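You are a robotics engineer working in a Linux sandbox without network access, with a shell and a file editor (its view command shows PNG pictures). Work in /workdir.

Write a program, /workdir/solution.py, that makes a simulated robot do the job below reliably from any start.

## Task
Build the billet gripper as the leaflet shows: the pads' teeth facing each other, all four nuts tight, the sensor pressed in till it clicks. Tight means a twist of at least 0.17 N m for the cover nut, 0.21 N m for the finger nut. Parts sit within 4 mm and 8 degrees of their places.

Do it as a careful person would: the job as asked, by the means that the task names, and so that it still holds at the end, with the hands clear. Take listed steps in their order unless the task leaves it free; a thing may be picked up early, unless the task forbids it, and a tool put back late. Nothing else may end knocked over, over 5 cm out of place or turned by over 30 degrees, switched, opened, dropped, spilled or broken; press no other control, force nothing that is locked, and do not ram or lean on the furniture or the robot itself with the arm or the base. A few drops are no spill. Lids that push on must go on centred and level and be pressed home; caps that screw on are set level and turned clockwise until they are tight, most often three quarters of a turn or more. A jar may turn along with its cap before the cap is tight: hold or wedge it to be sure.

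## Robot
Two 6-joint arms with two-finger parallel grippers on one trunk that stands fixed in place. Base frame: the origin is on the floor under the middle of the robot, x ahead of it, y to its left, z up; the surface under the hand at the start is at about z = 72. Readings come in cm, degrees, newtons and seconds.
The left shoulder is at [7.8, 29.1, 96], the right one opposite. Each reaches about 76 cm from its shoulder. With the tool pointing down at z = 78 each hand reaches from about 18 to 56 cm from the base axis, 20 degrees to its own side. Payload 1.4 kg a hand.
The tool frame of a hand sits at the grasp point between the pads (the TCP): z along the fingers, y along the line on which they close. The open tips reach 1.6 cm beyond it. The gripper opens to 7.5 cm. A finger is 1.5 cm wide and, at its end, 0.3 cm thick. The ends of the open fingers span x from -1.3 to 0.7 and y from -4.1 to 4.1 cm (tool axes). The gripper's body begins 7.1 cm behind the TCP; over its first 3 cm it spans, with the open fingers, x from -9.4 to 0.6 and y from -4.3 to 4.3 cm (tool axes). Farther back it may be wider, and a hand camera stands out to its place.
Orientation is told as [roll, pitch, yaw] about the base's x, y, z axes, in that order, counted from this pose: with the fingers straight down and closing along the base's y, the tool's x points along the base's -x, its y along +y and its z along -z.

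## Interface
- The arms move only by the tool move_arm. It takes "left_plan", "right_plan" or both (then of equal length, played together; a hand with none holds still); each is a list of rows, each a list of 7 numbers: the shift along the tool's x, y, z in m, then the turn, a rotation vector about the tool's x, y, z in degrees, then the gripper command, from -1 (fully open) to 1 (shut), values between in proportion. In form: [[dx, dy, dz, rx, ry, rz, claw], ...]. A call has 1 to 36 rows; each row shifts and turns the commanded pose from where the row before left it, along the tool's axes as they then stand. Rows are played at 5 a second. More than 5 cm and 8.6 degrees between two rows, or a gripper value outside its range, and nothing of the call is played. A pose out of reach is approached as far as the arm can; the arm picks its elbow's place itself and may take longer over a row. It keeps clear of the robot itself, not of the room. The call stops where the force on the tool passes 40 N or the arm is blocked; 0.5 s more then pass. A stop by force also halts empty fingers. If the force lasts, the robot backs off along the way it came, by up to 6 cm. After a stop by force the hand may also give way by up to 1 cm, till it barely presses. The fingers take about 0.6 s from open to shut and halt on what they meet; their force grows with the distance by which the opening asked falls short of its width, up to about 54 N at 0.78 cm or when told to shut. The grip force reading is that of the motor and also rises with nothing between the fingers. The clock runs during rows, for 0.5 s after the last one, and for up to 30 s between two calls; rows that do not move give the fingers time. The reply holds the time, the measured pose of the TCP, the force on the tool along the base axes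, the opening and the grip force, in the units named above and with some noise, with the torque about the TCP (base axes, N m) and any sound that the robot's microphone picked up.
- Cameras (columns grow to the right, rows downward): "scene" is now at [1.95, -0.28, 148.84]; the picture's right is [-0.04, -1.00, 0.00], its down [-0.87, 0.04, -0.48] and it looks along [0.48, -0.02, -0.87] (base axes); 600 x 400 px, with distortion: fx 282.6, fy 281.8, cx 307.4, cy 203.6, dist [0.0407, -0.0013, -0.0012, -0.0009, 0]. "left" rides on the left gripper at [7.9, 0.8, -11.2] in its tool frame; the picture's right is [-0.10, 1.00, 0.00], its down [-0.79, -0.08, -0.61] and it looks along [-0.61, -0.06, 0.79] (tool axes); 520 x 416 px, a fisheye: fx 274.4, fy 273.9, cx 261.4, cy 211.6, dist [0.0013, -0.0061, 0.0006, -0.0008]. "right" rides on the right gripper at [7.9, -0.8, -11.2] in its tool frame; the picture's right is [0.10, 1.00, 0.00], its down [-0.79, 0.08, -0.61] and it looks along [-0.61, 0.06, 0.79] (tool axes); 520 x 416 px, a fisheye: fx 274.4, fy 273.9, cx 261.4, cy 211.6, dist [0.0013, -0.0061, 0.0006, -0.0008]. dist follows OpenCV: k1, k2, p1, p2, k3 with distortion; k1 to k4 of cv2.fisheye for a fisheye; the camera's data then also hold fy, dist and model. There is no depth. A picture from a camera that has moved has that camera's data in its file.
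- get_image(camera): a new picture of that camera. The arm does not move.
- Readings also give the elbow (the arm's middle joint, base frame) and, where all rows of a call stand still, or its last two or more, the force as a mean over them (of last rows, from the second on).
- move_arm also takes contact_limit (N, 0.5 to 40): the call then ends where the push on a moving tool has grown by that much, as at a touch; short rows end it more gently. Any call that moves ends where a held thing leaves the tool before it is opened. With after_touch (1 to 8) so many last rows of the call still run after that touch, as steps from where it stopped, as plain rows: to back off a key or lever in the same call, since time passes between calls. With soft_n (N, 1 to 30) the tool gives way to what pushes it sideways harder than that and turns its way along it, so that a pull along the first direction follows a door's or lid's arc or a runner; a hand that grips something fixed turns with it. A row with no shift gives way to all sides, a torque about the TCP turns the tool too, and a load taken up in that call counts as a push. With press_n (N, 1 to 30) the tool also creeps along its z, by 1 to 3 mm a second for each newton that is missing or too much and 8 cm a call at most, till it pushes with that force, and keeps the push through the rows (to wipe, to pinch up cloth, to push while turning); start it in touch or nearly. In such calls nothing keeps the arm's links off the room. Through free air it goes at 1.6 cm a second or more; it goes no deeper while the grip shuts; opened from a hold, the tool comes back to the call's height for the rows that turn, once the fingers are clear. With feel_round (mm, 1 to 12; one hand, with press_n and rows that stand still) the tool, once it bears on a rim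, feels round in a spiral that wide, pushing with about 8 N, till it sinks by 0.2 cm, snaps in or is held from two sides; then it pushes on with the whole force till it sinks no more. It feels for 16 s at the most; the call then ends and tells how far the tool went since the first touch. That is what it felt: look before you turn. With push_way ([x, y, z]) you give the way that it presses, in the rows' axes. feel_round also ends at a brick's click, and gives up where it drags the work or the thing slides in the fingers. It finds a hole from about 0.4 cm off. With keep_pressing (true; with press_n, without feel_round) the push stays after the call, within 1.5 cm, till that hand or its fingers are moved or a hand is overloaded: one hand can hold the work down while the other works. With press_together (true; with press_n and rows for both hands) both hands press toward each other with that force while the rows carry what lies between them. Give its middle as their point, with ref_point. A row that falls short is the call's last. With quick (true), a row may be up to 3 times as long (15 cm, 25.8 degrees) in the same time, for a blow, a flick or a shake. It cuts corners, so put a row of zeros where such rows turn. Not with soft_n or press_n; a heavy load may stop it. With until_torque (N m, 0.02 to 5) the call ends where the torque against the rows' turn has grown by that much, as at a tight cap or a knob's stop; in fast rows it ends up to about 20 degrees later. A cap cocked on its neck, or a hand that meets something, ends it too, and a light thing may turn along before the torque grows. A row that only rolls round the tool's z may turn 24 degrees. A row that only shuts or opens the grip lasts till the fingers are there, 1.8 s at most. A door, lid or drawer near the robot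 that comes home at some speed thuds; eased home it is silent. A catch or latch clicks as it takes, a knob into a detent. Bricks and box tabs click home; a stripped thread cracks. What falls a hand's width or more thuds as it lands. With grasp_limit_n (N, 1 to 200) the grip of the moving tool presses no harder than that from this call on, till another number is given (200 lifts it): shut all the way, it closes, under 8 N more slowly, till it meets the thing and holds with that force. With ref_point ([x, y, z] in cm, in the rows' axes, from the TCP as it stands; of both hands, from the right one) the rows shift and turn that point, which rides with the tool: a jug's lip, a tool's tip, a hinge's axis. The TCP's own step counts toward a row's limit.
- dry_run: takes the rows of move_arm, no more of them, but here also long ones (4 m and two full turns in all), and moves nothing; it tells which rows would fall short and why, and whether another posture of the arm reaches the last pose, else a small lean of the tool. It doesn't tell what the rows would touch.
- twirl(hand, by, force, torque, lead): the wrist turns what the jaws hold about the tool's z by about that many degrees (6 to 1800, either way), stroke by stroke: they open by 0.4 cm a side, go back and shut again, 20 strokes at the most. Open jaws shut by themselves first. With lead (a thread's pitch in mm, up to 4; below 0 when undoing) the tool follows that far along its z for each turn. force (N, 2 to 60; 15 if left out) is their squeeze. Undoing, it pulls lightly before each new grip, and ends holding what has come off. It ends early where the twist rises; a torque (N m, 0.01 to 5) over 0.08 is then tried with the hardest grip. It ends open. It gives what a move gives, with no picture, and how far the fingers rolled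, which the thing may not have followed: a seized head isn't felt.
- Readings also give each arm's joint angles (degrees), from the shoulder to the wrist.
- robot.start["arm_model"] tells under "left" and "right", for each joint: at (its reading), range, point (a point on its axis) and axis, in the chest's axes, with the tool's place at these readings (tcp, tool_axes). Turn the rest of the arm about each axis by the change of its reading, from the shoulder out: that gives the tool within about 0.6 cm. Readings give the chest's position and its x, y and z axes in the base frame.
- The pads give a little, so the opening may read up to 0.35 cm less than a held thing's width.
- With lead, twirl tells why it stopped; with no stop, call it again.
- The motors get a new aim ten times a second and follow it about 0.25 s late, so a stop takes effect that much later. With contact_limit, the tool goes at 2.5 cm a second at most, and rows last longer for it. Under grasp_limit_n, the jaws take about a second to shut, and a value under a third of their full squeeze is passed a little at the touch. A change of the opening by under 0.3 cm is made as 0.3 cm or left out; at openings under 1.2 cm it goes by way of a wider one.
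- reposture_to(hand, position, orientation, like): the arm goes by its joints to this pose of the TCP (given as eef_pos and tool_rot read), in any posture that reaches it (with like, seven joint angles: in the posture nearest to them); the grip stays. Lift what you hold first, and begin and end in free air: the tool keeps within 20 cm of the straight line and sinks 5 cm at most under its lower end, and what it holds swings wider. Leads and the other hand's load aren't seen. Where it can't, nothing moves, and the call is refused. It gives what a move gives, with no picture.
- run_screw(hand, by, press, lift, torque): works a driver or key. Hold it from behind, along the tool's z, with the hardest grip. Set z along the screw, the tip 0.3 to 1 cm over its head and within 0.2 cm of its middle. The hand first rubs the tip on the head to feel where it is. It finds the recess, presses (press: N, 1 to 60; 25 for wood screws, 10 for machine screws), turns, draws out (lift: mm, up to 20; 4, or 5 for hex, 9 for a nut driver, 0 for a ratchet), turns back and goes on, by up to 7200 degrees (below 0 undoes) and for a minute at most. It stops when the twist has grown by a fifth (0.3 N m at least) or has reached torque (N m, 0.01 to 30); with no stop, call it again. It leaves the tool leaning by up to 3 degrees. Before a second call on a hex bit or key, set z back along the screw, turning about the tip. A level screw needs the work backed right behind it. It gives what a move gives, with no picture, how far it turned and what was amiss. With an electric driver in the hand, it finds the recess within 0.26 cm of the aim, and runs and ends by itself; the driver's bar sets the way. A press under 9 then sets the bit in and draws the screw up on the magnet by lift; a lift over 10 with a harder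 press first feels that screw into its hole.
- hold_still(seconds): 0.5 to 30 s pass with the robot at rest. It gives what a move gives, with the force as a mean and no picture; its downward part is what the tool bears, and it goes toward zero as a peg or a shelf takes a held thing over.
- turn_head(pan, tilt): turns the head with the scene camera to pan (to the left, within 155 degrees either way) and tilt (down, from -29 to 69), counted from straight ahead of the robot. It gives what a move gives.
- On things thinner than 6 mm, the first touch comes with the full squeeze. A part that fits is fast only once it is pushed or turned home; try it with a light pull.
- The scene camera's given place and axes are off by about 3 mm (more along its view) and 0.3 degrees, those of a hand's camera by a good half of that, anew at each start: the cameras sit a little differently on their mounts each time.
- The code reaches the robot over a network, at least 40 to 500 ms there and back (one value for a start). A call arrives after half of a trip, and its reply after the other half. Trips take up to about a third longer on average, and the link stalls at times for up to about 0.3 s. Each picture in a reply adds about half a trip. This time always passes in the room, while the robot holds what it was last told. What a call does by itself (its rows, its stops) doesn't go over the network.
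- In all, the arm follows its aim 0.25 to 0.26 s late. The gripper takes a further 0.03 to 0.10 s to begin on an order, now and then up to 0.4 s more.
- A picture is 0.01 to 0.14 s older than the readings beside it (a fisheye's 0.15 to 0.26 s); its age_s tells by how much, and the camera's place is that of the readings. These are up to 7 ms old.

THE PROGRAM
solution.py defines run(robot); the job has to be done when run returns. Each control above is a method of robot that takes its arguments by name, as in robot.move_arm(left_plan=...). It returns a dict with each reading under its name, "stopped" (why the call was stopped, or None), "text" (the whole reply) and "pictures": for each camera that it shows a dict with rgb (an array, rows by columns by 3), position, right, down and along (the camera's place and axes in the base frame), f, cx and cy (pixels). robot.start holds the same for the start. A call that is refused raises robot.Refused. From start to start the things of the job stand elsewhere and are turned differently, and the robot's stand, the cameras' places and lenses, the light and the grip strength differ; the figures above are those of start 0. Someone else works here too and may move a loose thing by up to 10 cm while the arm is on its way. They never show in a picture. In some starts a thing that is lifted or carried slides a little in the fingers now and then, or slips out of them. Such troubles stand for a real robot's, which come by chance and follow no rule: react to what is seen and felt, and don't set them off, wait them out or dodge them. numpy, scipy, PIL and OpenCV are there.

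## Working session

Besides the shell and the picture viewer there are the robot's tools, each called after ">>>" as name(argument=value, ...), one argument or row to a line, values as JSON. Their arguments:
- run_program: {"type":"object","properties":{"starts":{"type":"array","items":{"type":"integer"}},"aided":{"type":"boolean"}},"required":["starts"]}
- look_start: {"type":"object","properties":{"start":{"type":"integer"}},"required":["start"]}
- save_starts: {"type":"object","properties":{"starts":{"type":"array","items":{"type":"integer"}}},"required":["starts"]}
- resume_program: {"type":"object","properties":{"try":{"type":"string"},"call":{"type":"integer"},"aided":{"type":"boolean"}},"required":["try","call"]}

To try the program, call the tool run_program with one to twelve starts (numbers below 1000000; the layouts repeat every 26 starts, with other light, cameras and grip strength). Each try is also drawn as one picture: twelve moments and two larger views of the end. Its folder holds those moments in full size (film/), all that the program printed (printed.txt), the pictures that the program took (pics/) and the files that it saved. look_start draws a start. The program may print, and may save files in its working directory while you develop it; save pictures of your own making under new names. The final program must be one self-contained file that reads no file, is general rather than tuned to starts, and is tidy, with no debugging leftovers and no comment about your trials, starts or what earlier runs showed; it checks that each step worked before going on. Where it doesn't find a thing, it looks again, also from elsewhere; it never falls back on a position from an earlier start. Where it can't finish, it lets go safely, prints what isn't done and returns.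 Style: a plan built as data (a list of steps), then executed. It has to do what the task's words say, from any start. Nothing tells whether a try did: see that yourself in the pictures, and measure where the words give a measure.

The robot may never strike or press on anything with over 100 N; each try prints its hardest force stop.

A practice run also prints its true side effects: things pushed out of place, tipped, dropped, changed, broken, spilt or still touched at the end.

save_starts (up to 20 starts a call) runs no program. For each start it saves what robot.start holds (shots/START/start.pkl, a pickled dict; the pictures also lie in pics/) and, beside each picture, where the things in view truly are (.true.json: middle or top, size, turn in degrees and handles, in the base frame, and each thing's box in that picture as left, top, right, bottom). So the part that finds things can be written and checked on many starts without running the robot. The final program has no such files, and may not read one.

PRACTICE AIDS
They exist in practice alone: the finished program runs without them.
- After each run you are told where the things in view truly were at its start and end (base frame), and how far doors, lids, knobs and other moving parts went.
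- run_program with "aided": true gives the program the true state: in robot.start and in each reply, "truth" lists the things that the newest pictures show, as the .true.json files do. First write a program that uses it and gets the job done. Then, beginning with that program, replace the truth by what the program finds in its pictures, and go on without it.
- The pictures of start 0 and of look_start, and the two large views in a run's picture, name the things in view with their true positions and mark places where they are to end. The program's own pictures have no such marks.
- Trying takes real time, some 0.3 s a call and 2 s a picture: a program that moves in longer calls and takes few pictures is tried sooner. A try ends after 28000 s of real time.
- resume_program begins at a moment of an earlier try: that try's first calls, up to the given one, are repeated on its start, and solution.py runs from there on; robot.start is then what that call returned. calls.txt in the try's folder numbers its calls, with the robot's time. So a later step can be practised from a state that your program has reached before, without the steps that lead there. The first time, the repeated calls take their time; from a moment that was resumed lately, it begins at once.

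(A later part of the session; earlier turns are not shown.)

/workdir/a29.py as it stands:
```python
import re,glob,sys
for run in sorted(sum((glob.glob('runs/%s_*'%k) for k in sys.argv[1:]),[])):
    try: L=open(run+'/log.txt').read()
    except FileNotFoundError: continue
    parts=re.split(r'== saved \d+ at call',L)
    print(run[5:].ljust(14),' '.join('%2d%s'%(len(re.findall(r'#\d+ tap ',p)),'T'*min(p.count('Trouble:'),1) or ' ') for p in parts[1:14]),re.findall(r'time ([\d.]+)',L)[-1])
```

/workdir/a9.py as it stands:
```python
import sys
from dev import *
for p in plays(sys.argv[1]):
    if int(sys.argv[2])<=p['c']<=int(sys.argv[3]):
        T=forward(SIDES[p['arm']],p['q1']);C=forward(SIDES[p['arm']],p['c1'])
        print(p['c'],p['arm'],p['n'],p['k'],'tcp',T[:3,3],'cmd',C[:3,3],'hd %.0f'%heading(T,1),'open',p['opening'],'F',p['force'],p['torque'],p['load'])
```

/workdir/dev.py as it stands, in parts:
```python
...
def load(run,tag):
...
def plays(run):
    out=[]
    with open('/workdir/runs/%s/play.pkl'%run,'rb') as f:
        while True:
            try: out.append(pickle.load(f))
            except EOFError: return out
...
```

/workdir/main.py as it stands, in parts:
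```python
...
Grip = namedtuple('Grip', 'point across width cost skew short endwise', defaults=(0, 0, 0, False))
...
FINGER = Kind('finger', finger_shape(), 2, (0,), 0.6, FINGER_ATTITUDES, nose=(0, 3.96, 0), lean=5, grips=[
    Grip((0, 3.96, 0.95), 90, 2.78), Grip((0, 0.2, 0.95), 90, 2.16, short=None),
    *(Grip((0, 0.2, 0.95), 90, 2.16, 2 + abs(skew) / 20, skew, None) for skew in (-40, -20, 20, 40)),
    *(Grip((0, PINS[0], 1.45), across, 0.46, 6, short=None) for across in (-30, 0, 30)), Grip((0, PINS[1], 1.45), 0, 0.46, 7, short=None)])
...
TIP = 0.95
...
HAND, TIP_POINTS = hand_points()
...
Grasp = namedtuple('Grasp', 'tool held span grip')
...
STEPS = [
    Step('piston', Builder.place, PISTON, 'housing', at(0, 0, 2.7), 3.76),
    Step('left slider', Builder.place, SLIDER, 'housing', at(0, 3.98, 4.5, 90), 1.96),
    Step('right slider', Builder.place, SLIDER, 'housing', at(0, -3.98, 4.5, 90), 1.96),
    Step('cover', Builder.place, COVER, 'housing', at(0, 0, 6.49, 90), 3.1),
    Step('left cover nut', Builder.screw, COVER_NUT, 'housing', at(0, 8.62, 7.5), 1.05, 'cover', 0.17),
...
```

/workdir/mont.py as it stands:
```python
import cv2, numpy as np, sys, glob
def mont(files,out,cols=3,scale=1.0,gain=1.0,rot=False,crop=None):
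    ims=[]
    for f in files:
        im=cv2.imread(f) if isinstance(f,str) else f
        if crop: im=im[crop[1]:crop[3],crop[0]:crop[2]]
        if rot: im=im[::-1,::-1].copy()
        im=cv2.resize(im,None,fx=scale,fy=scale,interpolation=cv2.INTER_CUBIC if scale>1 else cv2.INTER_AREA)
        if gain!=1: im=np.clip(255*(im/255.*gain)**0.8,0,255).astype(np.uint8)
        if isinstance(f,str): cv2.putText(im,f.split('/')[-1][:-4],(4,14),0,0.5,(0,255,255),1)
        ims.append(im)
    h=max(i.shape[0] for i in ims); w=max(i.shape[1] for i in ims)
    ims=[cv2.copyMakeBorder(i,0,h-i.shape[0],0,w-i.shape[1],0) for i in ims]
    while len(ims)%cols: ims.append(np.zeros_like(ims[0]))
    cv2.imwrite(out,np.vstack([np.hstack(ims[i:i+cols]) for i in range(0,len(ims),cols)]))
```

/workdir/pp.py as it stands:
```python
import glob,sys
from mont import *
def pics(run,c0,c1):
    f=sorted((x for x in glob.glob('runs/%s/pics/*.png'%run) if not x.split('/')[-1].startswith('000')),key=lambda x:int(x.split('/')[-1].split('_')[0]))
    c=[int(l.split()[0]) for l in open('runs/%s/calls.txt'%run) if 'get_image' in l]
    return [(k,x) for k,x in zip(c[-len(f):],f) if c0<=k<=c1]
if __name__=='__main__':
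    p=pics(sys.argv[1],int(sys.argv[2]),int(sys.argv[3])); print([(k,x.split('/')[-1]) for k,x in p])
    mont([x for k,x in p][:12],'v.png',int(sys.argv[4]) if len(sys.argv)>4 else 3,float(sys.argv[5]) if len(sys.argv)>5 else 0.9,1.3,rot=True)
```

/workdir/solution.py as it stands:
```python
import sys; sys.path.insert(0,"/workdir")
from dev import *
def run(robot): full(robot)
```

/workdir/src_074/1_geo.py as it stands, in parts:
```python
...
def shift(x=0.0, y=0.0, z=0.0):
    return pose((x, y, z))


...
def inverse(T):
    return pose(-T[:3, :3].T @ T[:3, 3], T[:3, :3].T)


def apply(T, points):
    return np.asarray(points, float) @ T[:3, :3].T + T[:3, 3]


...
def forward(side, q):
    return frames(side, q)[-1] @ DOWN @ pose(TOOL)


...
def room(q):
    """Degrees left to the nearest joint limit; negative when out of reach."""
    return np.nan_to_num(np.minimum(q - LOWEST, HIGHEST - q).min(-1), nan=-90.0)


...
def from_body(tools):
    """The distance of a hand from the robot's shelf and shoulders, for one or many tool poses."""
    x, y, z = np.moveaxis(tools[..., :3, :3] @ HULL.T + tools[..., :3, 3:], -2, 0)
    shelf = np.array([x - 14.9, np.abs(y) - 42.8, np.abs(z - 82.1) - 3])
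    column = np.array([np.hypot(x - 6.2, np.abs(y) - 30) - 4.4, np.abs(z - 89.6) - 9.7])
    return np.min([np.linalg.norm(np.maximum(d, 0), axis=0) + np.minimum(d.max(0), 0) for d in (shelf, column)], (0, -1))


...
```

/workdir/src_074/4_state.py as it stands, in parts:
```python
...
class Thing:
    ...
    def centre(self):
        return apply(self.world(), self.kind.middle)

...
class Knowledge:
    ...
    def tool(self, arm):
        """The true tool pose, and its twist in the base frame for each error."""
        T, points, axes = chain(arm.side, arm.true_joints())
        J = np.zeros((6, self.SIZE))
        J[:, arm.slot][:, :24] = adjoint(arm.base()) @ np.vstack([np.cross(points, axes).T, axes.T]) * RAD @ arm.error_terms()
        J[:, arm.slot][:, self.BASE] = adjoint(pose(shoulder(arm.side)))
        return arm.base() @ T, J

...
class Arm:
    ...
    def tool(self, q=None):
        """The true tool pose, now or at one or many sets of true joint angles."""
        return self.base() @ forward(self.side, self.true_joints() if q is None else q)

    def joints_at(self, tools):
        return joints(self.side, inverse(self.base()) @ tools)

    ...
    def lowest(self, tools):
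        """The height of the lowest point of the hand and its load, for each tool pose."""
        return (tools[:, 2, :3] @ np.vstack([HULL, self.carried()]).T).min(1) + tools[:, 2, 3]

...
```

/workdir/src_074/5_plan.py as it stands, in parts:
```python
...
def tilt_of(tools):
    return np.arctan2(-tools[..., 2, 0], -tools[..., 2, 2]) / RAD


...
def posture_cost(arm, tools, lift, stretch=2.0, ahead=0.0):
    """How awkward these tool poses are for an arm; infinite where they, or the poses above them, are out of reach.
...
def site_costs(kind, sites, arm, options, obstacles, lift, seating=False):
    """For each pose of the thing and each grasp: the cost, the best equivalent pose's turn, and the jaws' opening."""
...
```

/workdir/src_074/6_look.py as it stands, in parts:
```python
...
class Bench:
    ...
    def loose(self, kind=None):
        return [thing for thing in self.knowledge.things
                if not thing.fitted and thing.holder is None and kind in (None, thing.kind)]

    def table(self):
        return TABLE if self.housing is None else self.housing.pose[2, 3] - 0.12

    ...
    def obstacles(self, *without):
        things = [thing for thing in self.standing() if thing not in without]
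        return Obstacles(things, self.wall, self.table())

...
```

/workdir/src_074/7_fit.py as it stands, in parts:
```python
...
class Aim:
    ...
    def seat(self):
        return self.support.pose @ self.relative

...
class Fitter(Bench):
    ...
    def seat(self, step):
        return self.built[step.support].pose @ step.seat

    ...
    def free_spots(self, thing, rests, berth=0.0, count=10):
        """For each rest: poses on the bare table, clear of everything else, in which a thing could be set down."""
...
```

```bash
cd /workdir && cp final_071.py solution.py; sed -n '/== saved 7/,$p' runs/074_start61/log.txt | grep -v "dry_run: \['every" | cut -c1-170 | sed 's/Grip(point=//; s/, cost.*False)//'; echo; grep -B12 -A3 "straight move" runs/074_start58/log.txt | grep -v dry_run | cut -c1-170| sed 's/Grip(point=//; s/, cost.*False)//'; python a29.py 074
```

```text
== saved 7 at call 669 time 1281.3 real 939
   TRUE gripper finger [65.9, 37.6, 72.8] 170.0 0
   TRUE gripper finger [51.8, 8.0, 80.3] -89.0 6
#674 support True [-0.04  0.09 -0.07] [0.14 0.14 0.09]
#676 carry finger left 10.46 relay (0, 0.2, 0.95), across=90, width=2.16 35.05 35.0
#681 pick miss [ 0.07 -0.05 -0.01  0.2  -0.08  0.19]
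#682 closed 2.12 2.16
#696 carry finger right 1.84 final (0, 3.96, 0.95), across=90, width=2.78 35.05 35.15
#707 pick miss [ 0.13 -0.04 -0.03  0.23  0.17 -0.08]
#708 closed 2.74 2.78
#712 hover [-0.42  0.18  3.67  0.07  0.62  0.26]
  #713 r sees finger(held) q0.26 n260 blur 0.8 surprise 3.3
  #713 r sees finger(held) q0.53 n261 blur 6.6 surprise 8.5
  #713 r sees finger(held) q0.40 n254 blur 27.1 surprise 5.7
#713 watch [False] [-0.43  0.24  3.69  0.1   0.57  0.31]
  #717 r sees finger(held) q0.39 n254 blur 27.1 surprise 5.9
  #717 r sees finger(held) q0.40 n254 blur 27.8 surprise 6.0
  #717 r sees finger(held) q0.39 n254 blur 38.3 surprise 5.6
#718 watch [False, True] [ -0.15   0.23   3.65  -0.05 -11.21   0.43]
Trouble: a straight move is out of reach.
== saved t719 at call 719 time 1383.6 real 1005
  #733 r sees finger(held) q0.65 n280 blur 0.9 surprise 7.8
#743 support True [ 0.01  0.06 -0.08] [0.13 0.13 0.09]
#747 carry finger right 1.25 final (0, 3.96, 0.95), across=90, width=2.78 35.02 35.15
#756 pick miss [ 0.23  0.02  0.06  0.25 -0.57  0.06]
#757 closed 2.74 2.78
  #759 r sees finger(held) q0.64 n260 blur 3.6 surprise 4.2
   #760 move_arm: ['stopped in row 9 (right hand): the held thing left the tool; the commanded pose is now the measured one']
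Trouble: the right hand was stopped on its way: stopped in row 9 (right hand): the held thing left the tool; the commanded pose is now the measured one.
== saved t762 at call 762 time 1474.2 real 1059
#770 support True [ 0.02  0.07 -0.08] [0.13 0.13 0.09]
  #774 r sees finger q0.52 n242 blur 11.7 surprise 5.6
#774 carry finger right 1.27 final (0, 3.96, 0.95), across=90, width=2.78 35.1 35.17
  #776 r sees finger q0.47 n279 blur 1.1 surprise 4.1
  #778 r sees finger q0.47 n279 blur 0.7 surprise 2.7
#782 reach again [-0.24  0.03 -0.41] [-0.44  0.07 -0.27]
#787 pick miss [ 0.3   0.14  0.13 -0.11  0.16  0.  ]
#788 closed 2.74 2.78
  #790 r sees finger(held) q0.48 n280 blur 3.5 surprise 3.7
  #790 r sees finger(held) q0.48 n280 blur 7.6 surprise 3.3
  #790 r sees finger(held) q0.48 n281 blur 28.0 surprise 2.9
#791 hover [-0.06 -0.07  3.69 -0.08  0.57  0.36]
  #792 r sees finger(held) q0.45 n281 blur 0.9 surprise 1.9
  #792 r sees finger(held) q0.47 n274 blur 7.3 surprise 2.4
  #792 r sees finger(held) q0.48 n279 blur 30.0 surprise 1.9
#792 watch [True] [ 0.3  -0.13  4.01 -0.3  -1.56  0.12]
  #796 r sees finger(held) q0.44 n279 blur 0.9 surprise 1.5
  #796 r sees finger(held) q0.45 n276 blur 7.1 surprise 1.3
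  #796 r sees finger(held) q0.45 n277 blur 29.0 surprise 0.7
#797 watch [False, True] [ 0.08 -0.06  5.   -0.28 -9.71  0.27]
  #800 r sees finger(held) q0.56 n298 blur 1.1 surprise 5.2
#801 watch [True, True] [-0.13  0.27  2.88 -0.01 -2.06 -0.09]
#804 poise [0.1  0.12]
#808 tap [0. 0.] [-0.04  0.01 -0.27] [ 0.01 -0.03 -0.3 ] [-0.24 -0.19  1.5  -0.03  1.38 -0.3 ]
#809 down [-0.14 -0.06  1.44  0.17  0.08 -0.18]
#810 pushed [-0.15 -0.1   1.43  0.26 -0.04 -0.29]
#811 pushed [-0.34 -0.12  1.39  0.12  0.26 -0.05]
#812 pushed [-0.25 -0.19  1.41  0.01  0.24 -0.26]
#814 watch [True, True] [-0.33 -0.14  1.39  0.14  0.46 -0.19]
#817 poise [0.09 0.11]
#820 tap [0. 0.] [ 0.02  0.06 -0.22] [-0.2  -0.08 -0.21] [-0.19 -0.08  1.39 -0.37  0.96 -0.21]
#823 tap [0. 0.] [ 0.07  0.03 -0.35] [ 0.28  0.19 -0.39] [ 0.3   0.21  1.47  0.39 -0.45 -0.39]
#826 tap [0. 0.] [-0.07 -0.07 -0.06] [ 0.18  0.05 -0.08] [ 0.16  0.04  1.33 -0.02  0.08 -0.08]
#831 tap [0. 0.] [-0.19 -0.05  0.13] [-0.2  -0.01  0.15] [-0.2  -0.01  1.41 -0.02  0.85  0.15]
#839 tap [0. 0.] [-0.25 -0.17  0.02] [-0.29 -0.36 -0.1 ] [-0.28 -0.35  1.43 -0.62  0.96 -0.1 ]
#846 tap [0. 0.] [-0.1   0.04  0.2 ] [0.12 0.21 0.21] [0.12 0.21 1.41 0.45 0.26 0.21]
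#853 tap [0. 0.] [-0.18 -0.02  0.21] [0.01 0.05 0.13] [0.01 0.06 1.4  0.28 0.34 0.13]
#860 tap [ 0.   -0.07] [-0.08 -0.01  0.14] [0.3  0.29 0.19] [ 0.33  0.31  1.51  0.58 -0.48  0.19]
#865 tap [ 0.   -0.07] [-0.28 -0.27  0.1 ] [ 0.07 -0.09 -0.01] [ 0.07 -0.09  1.41 -0.09  0.16 -0.01]
#870 tap [-0.03 -0.07] [-0.31 -0.19  0.12] [-0.29 -0.19  0.16] [-0.29 -0.18  1.41 -0.44  1.16  0.16]
#877 tap [-0.03 -0.07] [-0.14 -0.08  0.11] [ 0.04 -0.03  0.08] [ 0.05 -0.03  1.43 -0.07  0.25  0.08]
#882 tap [-0.07  0.14] [-0.25  0.08  0.28] [0.16 0.27 0.35] [0.18 0.28 1.47 0.91 0.22 0.35]
#887 tap [-0.07  0.14] [-0.36  0.01 -0.06] [-0.39  0.07 -0.06] [-0.38  0.08  1.41  0.29  1.61 -0.06]
#893 tap [-0.07  0.14] [-0.24  0.02 -0.1 ] [-0.39 -0.07 -0.15] [-0.39 -0.07  1.41 -0.14  1.51 -0.15]
#901 tap [-0.07  0.14] [-0.6  -0.19  0.1 ] [-0.4  -0.01  0.09] [-0.4  -0.01  1.4  -0.05  1.62  0.09]
#909 tap [-0.07  0.14] [-0.1   0.01 -0.  ] [-0.15  0.09  0.08] [-0.15  0.09  1.39  0.27  1.03  0.08]
#913 hover [ 0.    0.03  3.5  -0.11  0.22 -0.2 ]
  #914 r sees housing q0.74 n221 blur 1.8 surprise 4.2
  #914 r sees finger(held) q0.48 n302 blur 0.8 surprise 2.3
#914 watch [True] [-0.1  -0.13  3.38 -0.21 -3.22 -0.34]
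#919 watch [True, True] [-0.14 -0.16  3.5  -0.15 -3.25 -0.23]
Trouble: a straight move is out of reach.
== saved t920 at call 920 time 1699.5 real 1198
Trouble: there is no place for the finger.
== saved t930 at call 930 time 1720.3 real 1205
Trouble: there is no place for the finger.
== saved t932 at call 932 time 1722.3 real 1206
Trouble: there is no place for the finger.
== saved t934 at call 934 time 1724.2 real 1207
Not done: right finger, left finger nut, right finger nut, left pad, right pad, sensor (gave up after 6 tries).
Trouble: there is no place for the finger.
== saved t936 at call 936 time 1726.1 real 1208
Trouble: there is no place for the finger.
== saved t938 at call 938 time 1728.0 real 1209
Trouble: there is no place for the finger.
== saved t940 at call 940 time 1730.0 real 1211
The hands could not be put away (gave up after 3 tries).

#1008 straighten 3.8 [-0.06 -0.34  0.06] [1.8, 2.4, 1.2]
#1009 straighten 4.4 [-0.06 -0.37  0.06] [1.3, 3.9, 0.4]
#1010 straighten 5.0 [-0.06 -0.4   0.03] [1.3, 4.4, 1.4]
#1011 straighten 5.6 [-0.07 -0.43  0.02] [-1.7, 6.5, 0.9]
#1012 straighten 6.2 [-0.07 -0.44  0.03] [-1.7, 6.4, 1.2]
#1013 straighten 6.8 [-0.04 -0.45  0.04] [1.0, 4.9, 2.5]
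#1018 pad off -0.09
Done: right pad.
== saved 12 at call 1018 time 2289.1 real 1446
   TRUE toothed pad [43.1, 5.3, 80.9] 90.0 1
   TRUE toothed pad [43.1, 12.6, 80.9] -91.0 1
#1022 carry sensor right 23.13 relay (-0.35, -0.4, 2.55), across=0, width=5.0, cost=7.4, skew=24, short=None, endwise=True) 55.0 55.0
Trouble: a straight move is out of reach.
== saved t1030 at call 1030 time 2328.9 real 1475
#1038 shove right [ 2.04 -1.71 -0.16] [-5.21  4.37  0.  ] 60.0
#1045 behind [ 0.2  -0.16  0.26]
074_start58     1   1   1   1   2   2   2   1   2   7   1   1   1T 2580.3
074_start61     1   1T  1   1   2   4   2  17T 1730.0
074_start70     2   1   1   1   3   3   1   1   2   2   1   1   2  2445.3
074_start73     2   1   1T  2   3   2   1   1   2   2   1T  1   1  2472.9
074_start74     2   2   1   2   2   4   1   1   2   2   3   1   1  2071.1
074_start75     2   1T  1   2   2   2   1   1   2   2   1   1   1  2521.2
074_start76     2   1   1   1   2   3   1   1   2   2   2   1   1  2176.0
074_start77     1   1   1   1   2   2   1   1T  2   2   1   1T  1  2569.8
074_start78     1   1   1   1T  2   2   1   1   2   2T  1   4   1  2715.8
074_start79     1   1   1   1   2   2   1   1   2   2   1   2   1  2054.5
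```

```bash
cd /workdir && python -c "
from mont import *
import glob
mont([glob.glob('runs/074_start61/m/%s_finger.jpg'%k)[0] for k in ('0710','0713','0718','0774','0778','0790','0797','0800','0914','0919')],'v.png',5,0.7,1.0)"; grep -h "support True" runs/074_*/log.txt | cut -c1-70 | sed -n '1,24p'
```

```text
#512 support True [-0.02 -0.07  0.02] [0.13 0.14 0.1 ]
#563 support True [ 0.02  0.03 -0.1 ] [0.13 0.14 0.09]
#605 support True [ 0.   -0.09 -0.01] [0.13 0.12 0.09]
#715 support True [ 0.03 -0.04 -0.1 ] [0.12 0.12 0.09]
#863 support True [ 0.01 -0.04 -0.03] [0.12 0.11 0.1 ]
#938 support True [ 0.1  0.2 -0.1] [0.11 0.11 0.1 ]
#593 support True [-0.02  0.06 -0.08] [0.14 0.15 0.09]
#674 support True [-0.04  0.09 -0.07] [0.14 0.14 0.09]
#743 support True [ 0.01  0.06 -0.08] [0.13 0.13 0.09]
#770 support True [ 0.02  0.07 -0.08] [0.13 0.13 0.09]
#744 support True [-0.04  0.12 -0.07] [0.15 0.14 0.09]
#785 support True [-0.06 -0.2  -0.08] [0.17 0.15 0.09]
#827 support True [ 0.07  0.09 -0.09] [0.15 0.13 0.09]
#1055 support True [-0.01 -0.05 -0.08] [0.15 0.11 0.09]
#1276 support True [ 0.1   0.06 -0.1 ] [0.13 0.1  0.1 ]
#1343 support True [ 0.05  0.17 -0.09] [0.13 0.1  0.1 ]
#649 support True [ 0.01 -0.08 -0.1 ] [0.14 0.15 0.1 ]
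#715 support True [-0.06 -0.07 -0.05] [0.14 0.14 0.09]
#779 support True [ 0.02 -0.15 -0.1 ] [0.14 0.12 0.09]
#978 support True [ 0.04 -0.05 -0.08] [0.14 0.11 0.09]
#1152 support True [ 0.04 -0.14 -0.13] [0.13 0.1  0.1 ]
#1184 support True [ 0.02 -0.17 -0.15] [0.12 0.1  0.1 ]
#1247 support True [ 0.06  0.12 -0.09] [0.12 0.1  0.1 ]
#539 support True [-0.03  0.01 -0.09] [0.15 0.15 0.1 ]
```

View /workdir/v.png

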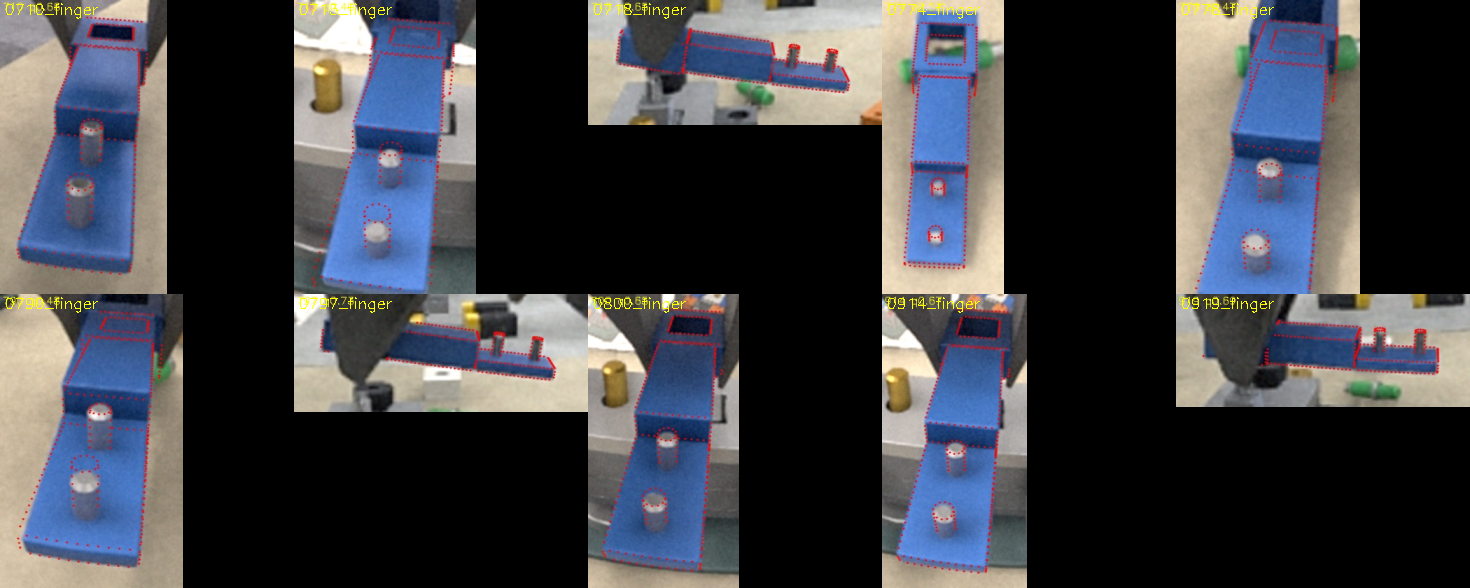

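```bash
cd /workdir && cat > t42.py <<'E'
from dev import *
main.trace=lambda *a:None
for tag in ('t719','t920'):
    b=load('074_start61',tag); a=b.arms[1]; t=a.load; held=inverse(t.pose); step=STEPS[7]
    print('tips in finger frame',apply(held,(0,0,TIP)),'tilt',tilt_of(held),'roll',held[2,1],'lowest',apply(held,HAND[:TIP_POINTS,:3])[:,2].min())
    g=Grasp(held,held,a.width,Grip(None,0,a.width))
    print('seat cost',site_costs(FINGER,[b.seat(step)],a,[g],b.obstacles(),step.rise+.3,True)[0],'posture',posture_cost(a,(b.seat(step)@held)[None],step.rise+.3,4.0),a.joints_at(b.seat(step)@held),a.joints_at(shift(z=3.3)@b.seat(step)@held))
    for spots in b.free_spots(t,t.kind.rests,count=25):
        print([np.isfinite(site_costs(FINGER,[shift(z=h)@s for s in spots],a,[g],b.obstacles(),3.0)[0]).sum() for h in (.4,1,1.6)],len(spots))
E
python t42.py; grep -B14 -A6 "does not get down" runs/074_start77/log.txt | grep -v dry_run | cut -c1-200| sed 's/Grip(point=//; s/, cost.*False)//'; grep -n "stopped in" runs/074_start77/log.txt | cut -c1-200
```

```text
tips in finger frame [0.   3.91 1.08] tilt 22.991446178080338 roll -0.0026294797473191893 lowest 0.3035798303759025
seat cost [[inf]] posture [inf] [ 33.21  77.5   18.38  65.24 102.28  31.54] [ 33.18    nan    nan    nan 102.27  31.51]
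[np.int64(22), np.int64(23), np.int64(23)] 216
[np.int64(0), np.int64(0), np.int64(0)] 216
[np.int64(0), np.int64(0), np.int64(0)] 216
[np.int64(0), np.int64(0), np.int64(0)] 216
[np.int64(0), np.int64(0), np.int64(0)] 216
tips in finger frame [-0.02  3.72 -0.45] tilt 20.131544190869654 roll 0.013999418669735399 lowest -1.217376608578362
seat cost [[inf]] posture [inf] [32.54   nan   nan   nan 99.7  31.21] [32.51   nan   nan   nan 99.69 31.18]
[np.int64(0), np.int64(0), np.int64(22)] 216
[np.int64(0), np.int64(0), np.int64(0)] 216
[np.int64(0), np.int64(0), np.int64(0)] 216
[np.int64(0), np.int64(0), np.int64(0)] 216
[np.int64(0), np.int64(0), np.int64(0)] 216
#1070 tap [0. 0.] [ 0.   -0.    0.13] [ 0.05 -0.09  0.12] [-0.12  0.03  0.51  0.85  0.65  0.12]
#1071 down [ 0.01 -0.04 -0.15  0.09 -0.29  0.09]
  #1075 l sees pad q0.73 n81 blur 2.2 surprise 3.8
#1075 pad off 0.19
Done: left pad.
== saved 11 at call 1075 time 2278.3 real 1459
   TRUE toothed pad [46.6, -0.3, 80.9] -137.0 1
   TRUE toothed pad [17.9, -34.0, 72.8] 92.0 0
#1080 support True [ 0.03  0.13 -0.1 ] [0.12 0.1  0.1 ]
#1082 carry pad right 13.92 relay (0, 0, 1.0), across=51, width=4.45 -40.0 -40.0
#1089 reach again [ 0.01 -0.05 -0.39] [-0.   -0.04 -0.49]
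   #1091 move_arm: ['stopped in row 2 (right hand): the force on the tool passed its limit at 40 N (the readings are from after the stop); the commanded pose is now the measured one']
#1096 reach again [-0.13  0.01 -0.43] [-0.11  0.04 -0.53]
Trouble: the right hand does not get down to its place.
== saved t1098 at call 1098 time 2325.5 real 1486
#1106 support True [ 0.04  0.15 -0.13] [0.11 0.1  0.1 ]
#1108 carry pad right 12.47 relay (0, 1.4, 1.4), across=90, width=3.0 -25.0 -25.0
#1115 pick miss [ 0.01  0.    0.04 -0.07 -0.3  -0.09]
#1116 closed 2.92 3.0
#1127 carry pad right 0.2 final (0, 0, 1.0), across=90, width=3.0 10.0 10.4
301:   #731 move_arm: ['stopped in row 6 (right hand): the held thing left the tool; the commanded pose is now the measured one']
302:Trouble: the right hand was stopped: stopped in row 6 (right hand): the held thing left the tool; the commanded pose is now the measured one.
470:   #1091 move_arm: ['stopped in row 2 (right hand): the force on the tool passed its limit at 40 N (the readings are from after the stop); the commanded pose is now the measured one']
```

```bash
cd /workdir && python a9.py 074_start77 1082 1098 | cut -c1-190; python - <<'E'
from dev import *
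b=load('074_start77','t1098'); a=b.arms[1]
for p in plays('074_start77'):
    if 1084<=p['c']<=1097 and p['arm']=='right':
        a.q,a.command=p['q1'],p['c1']; T=a.tool(); print(p['c'],p['q1'],p['c1']-p['q1'],'body %.2f %.2f'%(from_body(T),from_body(forward(-1,p['q1']))),'low %.2f'%a.lowest(T[None])[0],'room %.1f'%room(p['q1']))
print(b.table(),[(t.kind.name,t.centre()) for t in b.loose()])
E
python pp.py 074_start77 1082 1107
```

```text
1083 right 2 {'pace': 1.0, 'wait': 3} tcp [ 18.73 -34.41  76.48] cmd [ 18.72 -34.28  76.27] hd 51 open 6.09 F [-0.2, 0.9, 1.3] [0.02, 0.07, 0.05] None
1086 right 3 {} tcp [ 18.6  -34.38  74.28] cmd [ 18.64 -34.46  73.77] hd 51 open 6.09 F [-1.2, 1.2, 3.8] [-0.31, -0.27, 0.16] None
1087 right 1 {'pace': 0.4, 'wait': 1} tcp [ 18.61 -34.39  74.28] cmd [ 18.67 -34.47  73.38] hd 51 open 6.09 F [-0.8, 2.5, 6.7] [-0.61, -0.47, 0.31] None
1088 right 1 {'pace': 0.4, 'wait': 1} tcp [ 18.63 -34.4   74.29] cmd [ 18.65 -34.54  72.96] hd 51 open 6.09 F [1.3, 3.9, 9.7] [-0.84, -0.62, 0.41] None
1089 right 1 {'pace': 0.4, 'wait': 1} tcp [ 18.63 -34.41  74.29] cmd [ 18.64 -34.58  72.51] hd 51 open 6.05 F [1.7, 2.0, 12.6] [-1.11, -0.85, 0.47] None
1090 right 2 {'wait': 1} tcp [ 18.45 -34.27  75.73] cmd [ 18.46 -34.31  76.06] hd 51 open 6.09 F [2.2, -0.3, -1.5] [0.0, -0.05, -0.01] None
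1093 right 2 {} tcp [ 18.74 -34.41  74.35] cmd [ 18.74 -34.42  74.35] hd 51 open 6.09 F [-0.6, 0.4, 0.0] [-0.02, 0.02, -0.02] None
1094 right 1 {'pace': 0.4, 'wait': 1} tcp [ 18.74 -34.45  74.3 ] cmd [ 18.51 -34.38  73.71] hd 51 open 6.09 F [-0.7, 1.5, 4.9] [-0.28, -0.41, 0.13] None
1095 right 1 {'pace': 0.4, 'wait': 1} tcp [ 18.72 -34.47  74.32] cmd [ 18.32 -34.42  73.27] hd 51 open 6.09 F [-0.1, -0.1, 9.7] [-0.49, -0.82, -0.07] None
1096 right 1 {'pace': 0.4, 'wait': 1} tcp [ 18.69 -34.49  74.35] cmd [ 18.18 -34.38  72.8 ] hd 51 open 6.09 F [0.8, 1.4, 13.9] [-0.87, -1.1, 0.13] None
1097 right 2 {'wait': 1} tcp [ 18.48 -34.27  75.77] cmd [ 18.47 -34.27  76.06] hd 51 open 6.09 F [0.8, -0.9, -1.5] [0.02, -0.02, 0.0] None
1086 [-29.34  50.97 120.28  50.08  83.79   7.24] [-0.4   0.79 -0.11 -1.05 -0.13  0.08] body 2.35 2.27 low 72.33 room 37.9
1087 [-29.46  50.97 120.27  50.07  83.7    7.23] [-0.65  1.34 -0.1  -1.92 -0.35  0.1 ] body 2.33 2.26 low 72.36 room 37.9
1088 [-29.57  51.15 120.06  50.3   83.62   7.27] [-0.83  1.77  0.11 -3.06 -0.26  0.05] body 2.33 2.27 low 72.40 room 37.7
1089 [-29.6   51.24 119.95  50.41  83.62   7.24] [-0.97  2.33  0.21 -4.17 -0.27  0.08] body 2.33 2.27 low 72.43 room 37.6
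1090 [-29.46  47.86 121.51  52.04  83.63   7.29] [-0.03 -0.85  0.26  0.39  0.09  0.03] body 2.07 1.86 low 73.72 room 36.0
1093 [-29.37  51.12 119.79  50.6   83.65   7.35] [-0.07 -0.   -0.   -0.   -0.02  0.02] body 2.46 2.39 low 72.36 room 37.4
1094 [-29.54  51.23 119.73  50.54  83.63   7.37] [-0.22  1.25  0.06 -1.07 -0.    0.  ] body 2.45 2.37 low 72.35 room 37.5
1095 [-29.55  51.38 119.57  50.77  83.71   7.34] [-0.21  1.96  0.23 -2.08  0.39  0.04] body 2.45 2.38 low 72.40 room 37.2
1096 [-29.63  51.49 119.45  50.99  83.74   7.25] [-0.13  2.77  0.35 -3.18  0.49  0.12] body 2.43 2.36 low 72.47 room 37.0
1097 [-29.37  47.71 121.53  52.06  83.65   7.29] [-0.09 -0.7   0.24  0.37 -0.07  0.01] body 2.11 1.85 low 73.76 room 35.9
71.76711470235314 [('block', array([ 23.16, -28.81,  72.84])), ('sensor', array([ 24.84, -12.12,  72.58])), ('pad', array([ 17.97, -33.99,  72.56]))]
[(1082, '1149_right.png'), (1084, '1151_right.png'), (1085, '1152_right.png'), (1104, '1171_scene.png'), (1106, '1173_right.png')]
```

View /workdir/v.png

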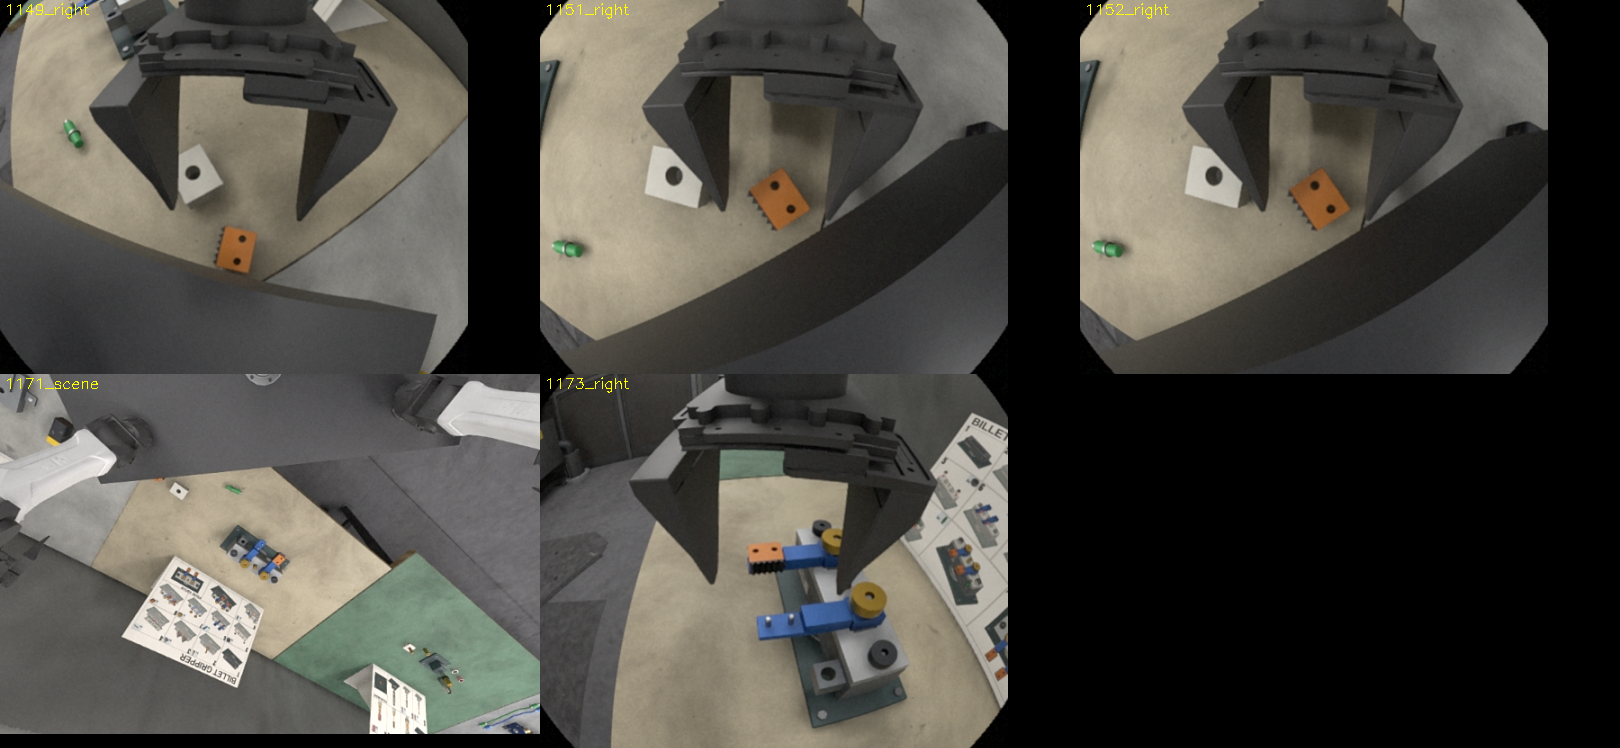

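```bash
cd /workdir && ls src && wc -l src/* && cmp solution.py final_071.py && echo same && cat ed.py
```

```text
1_geo.py
2_shapes.py
3_pictures.py
4_state.py
5_plan.py
6_look.py
7_fit.py
8_nuts.py
9_steps.py
   183 src/1_geo.py
   306 src/2_shapes.py
   313 src/3_pictures.py
   400 src/4_state.py
   186 src/5_plan.py
   389 src/6_look.py
   571 src/7_fit.py
   221 src/8_nuts.py
    54 src/9_steps.py
  2623 total
same
def sub(f,a,b,n=1):
    import glob
    f=glob.glob('/workdir/src/%s*'%f)[0] if isinstance(f,int) else f
    s=open(f).read(); assert a in s,(f,a); open(f,'w').write(s.replace(a,b,n))
def between(f,a,z,b):
    import glob
    f=glob.glob('/workdir/src/%s*'%f)[0] if isinstance(f,int) else f
    s=open(f).read(); i=s.index(a); j=s.index(z,i+1) if z else len(s); open(f,'w').write(s[:i]+b+s[j:])
```

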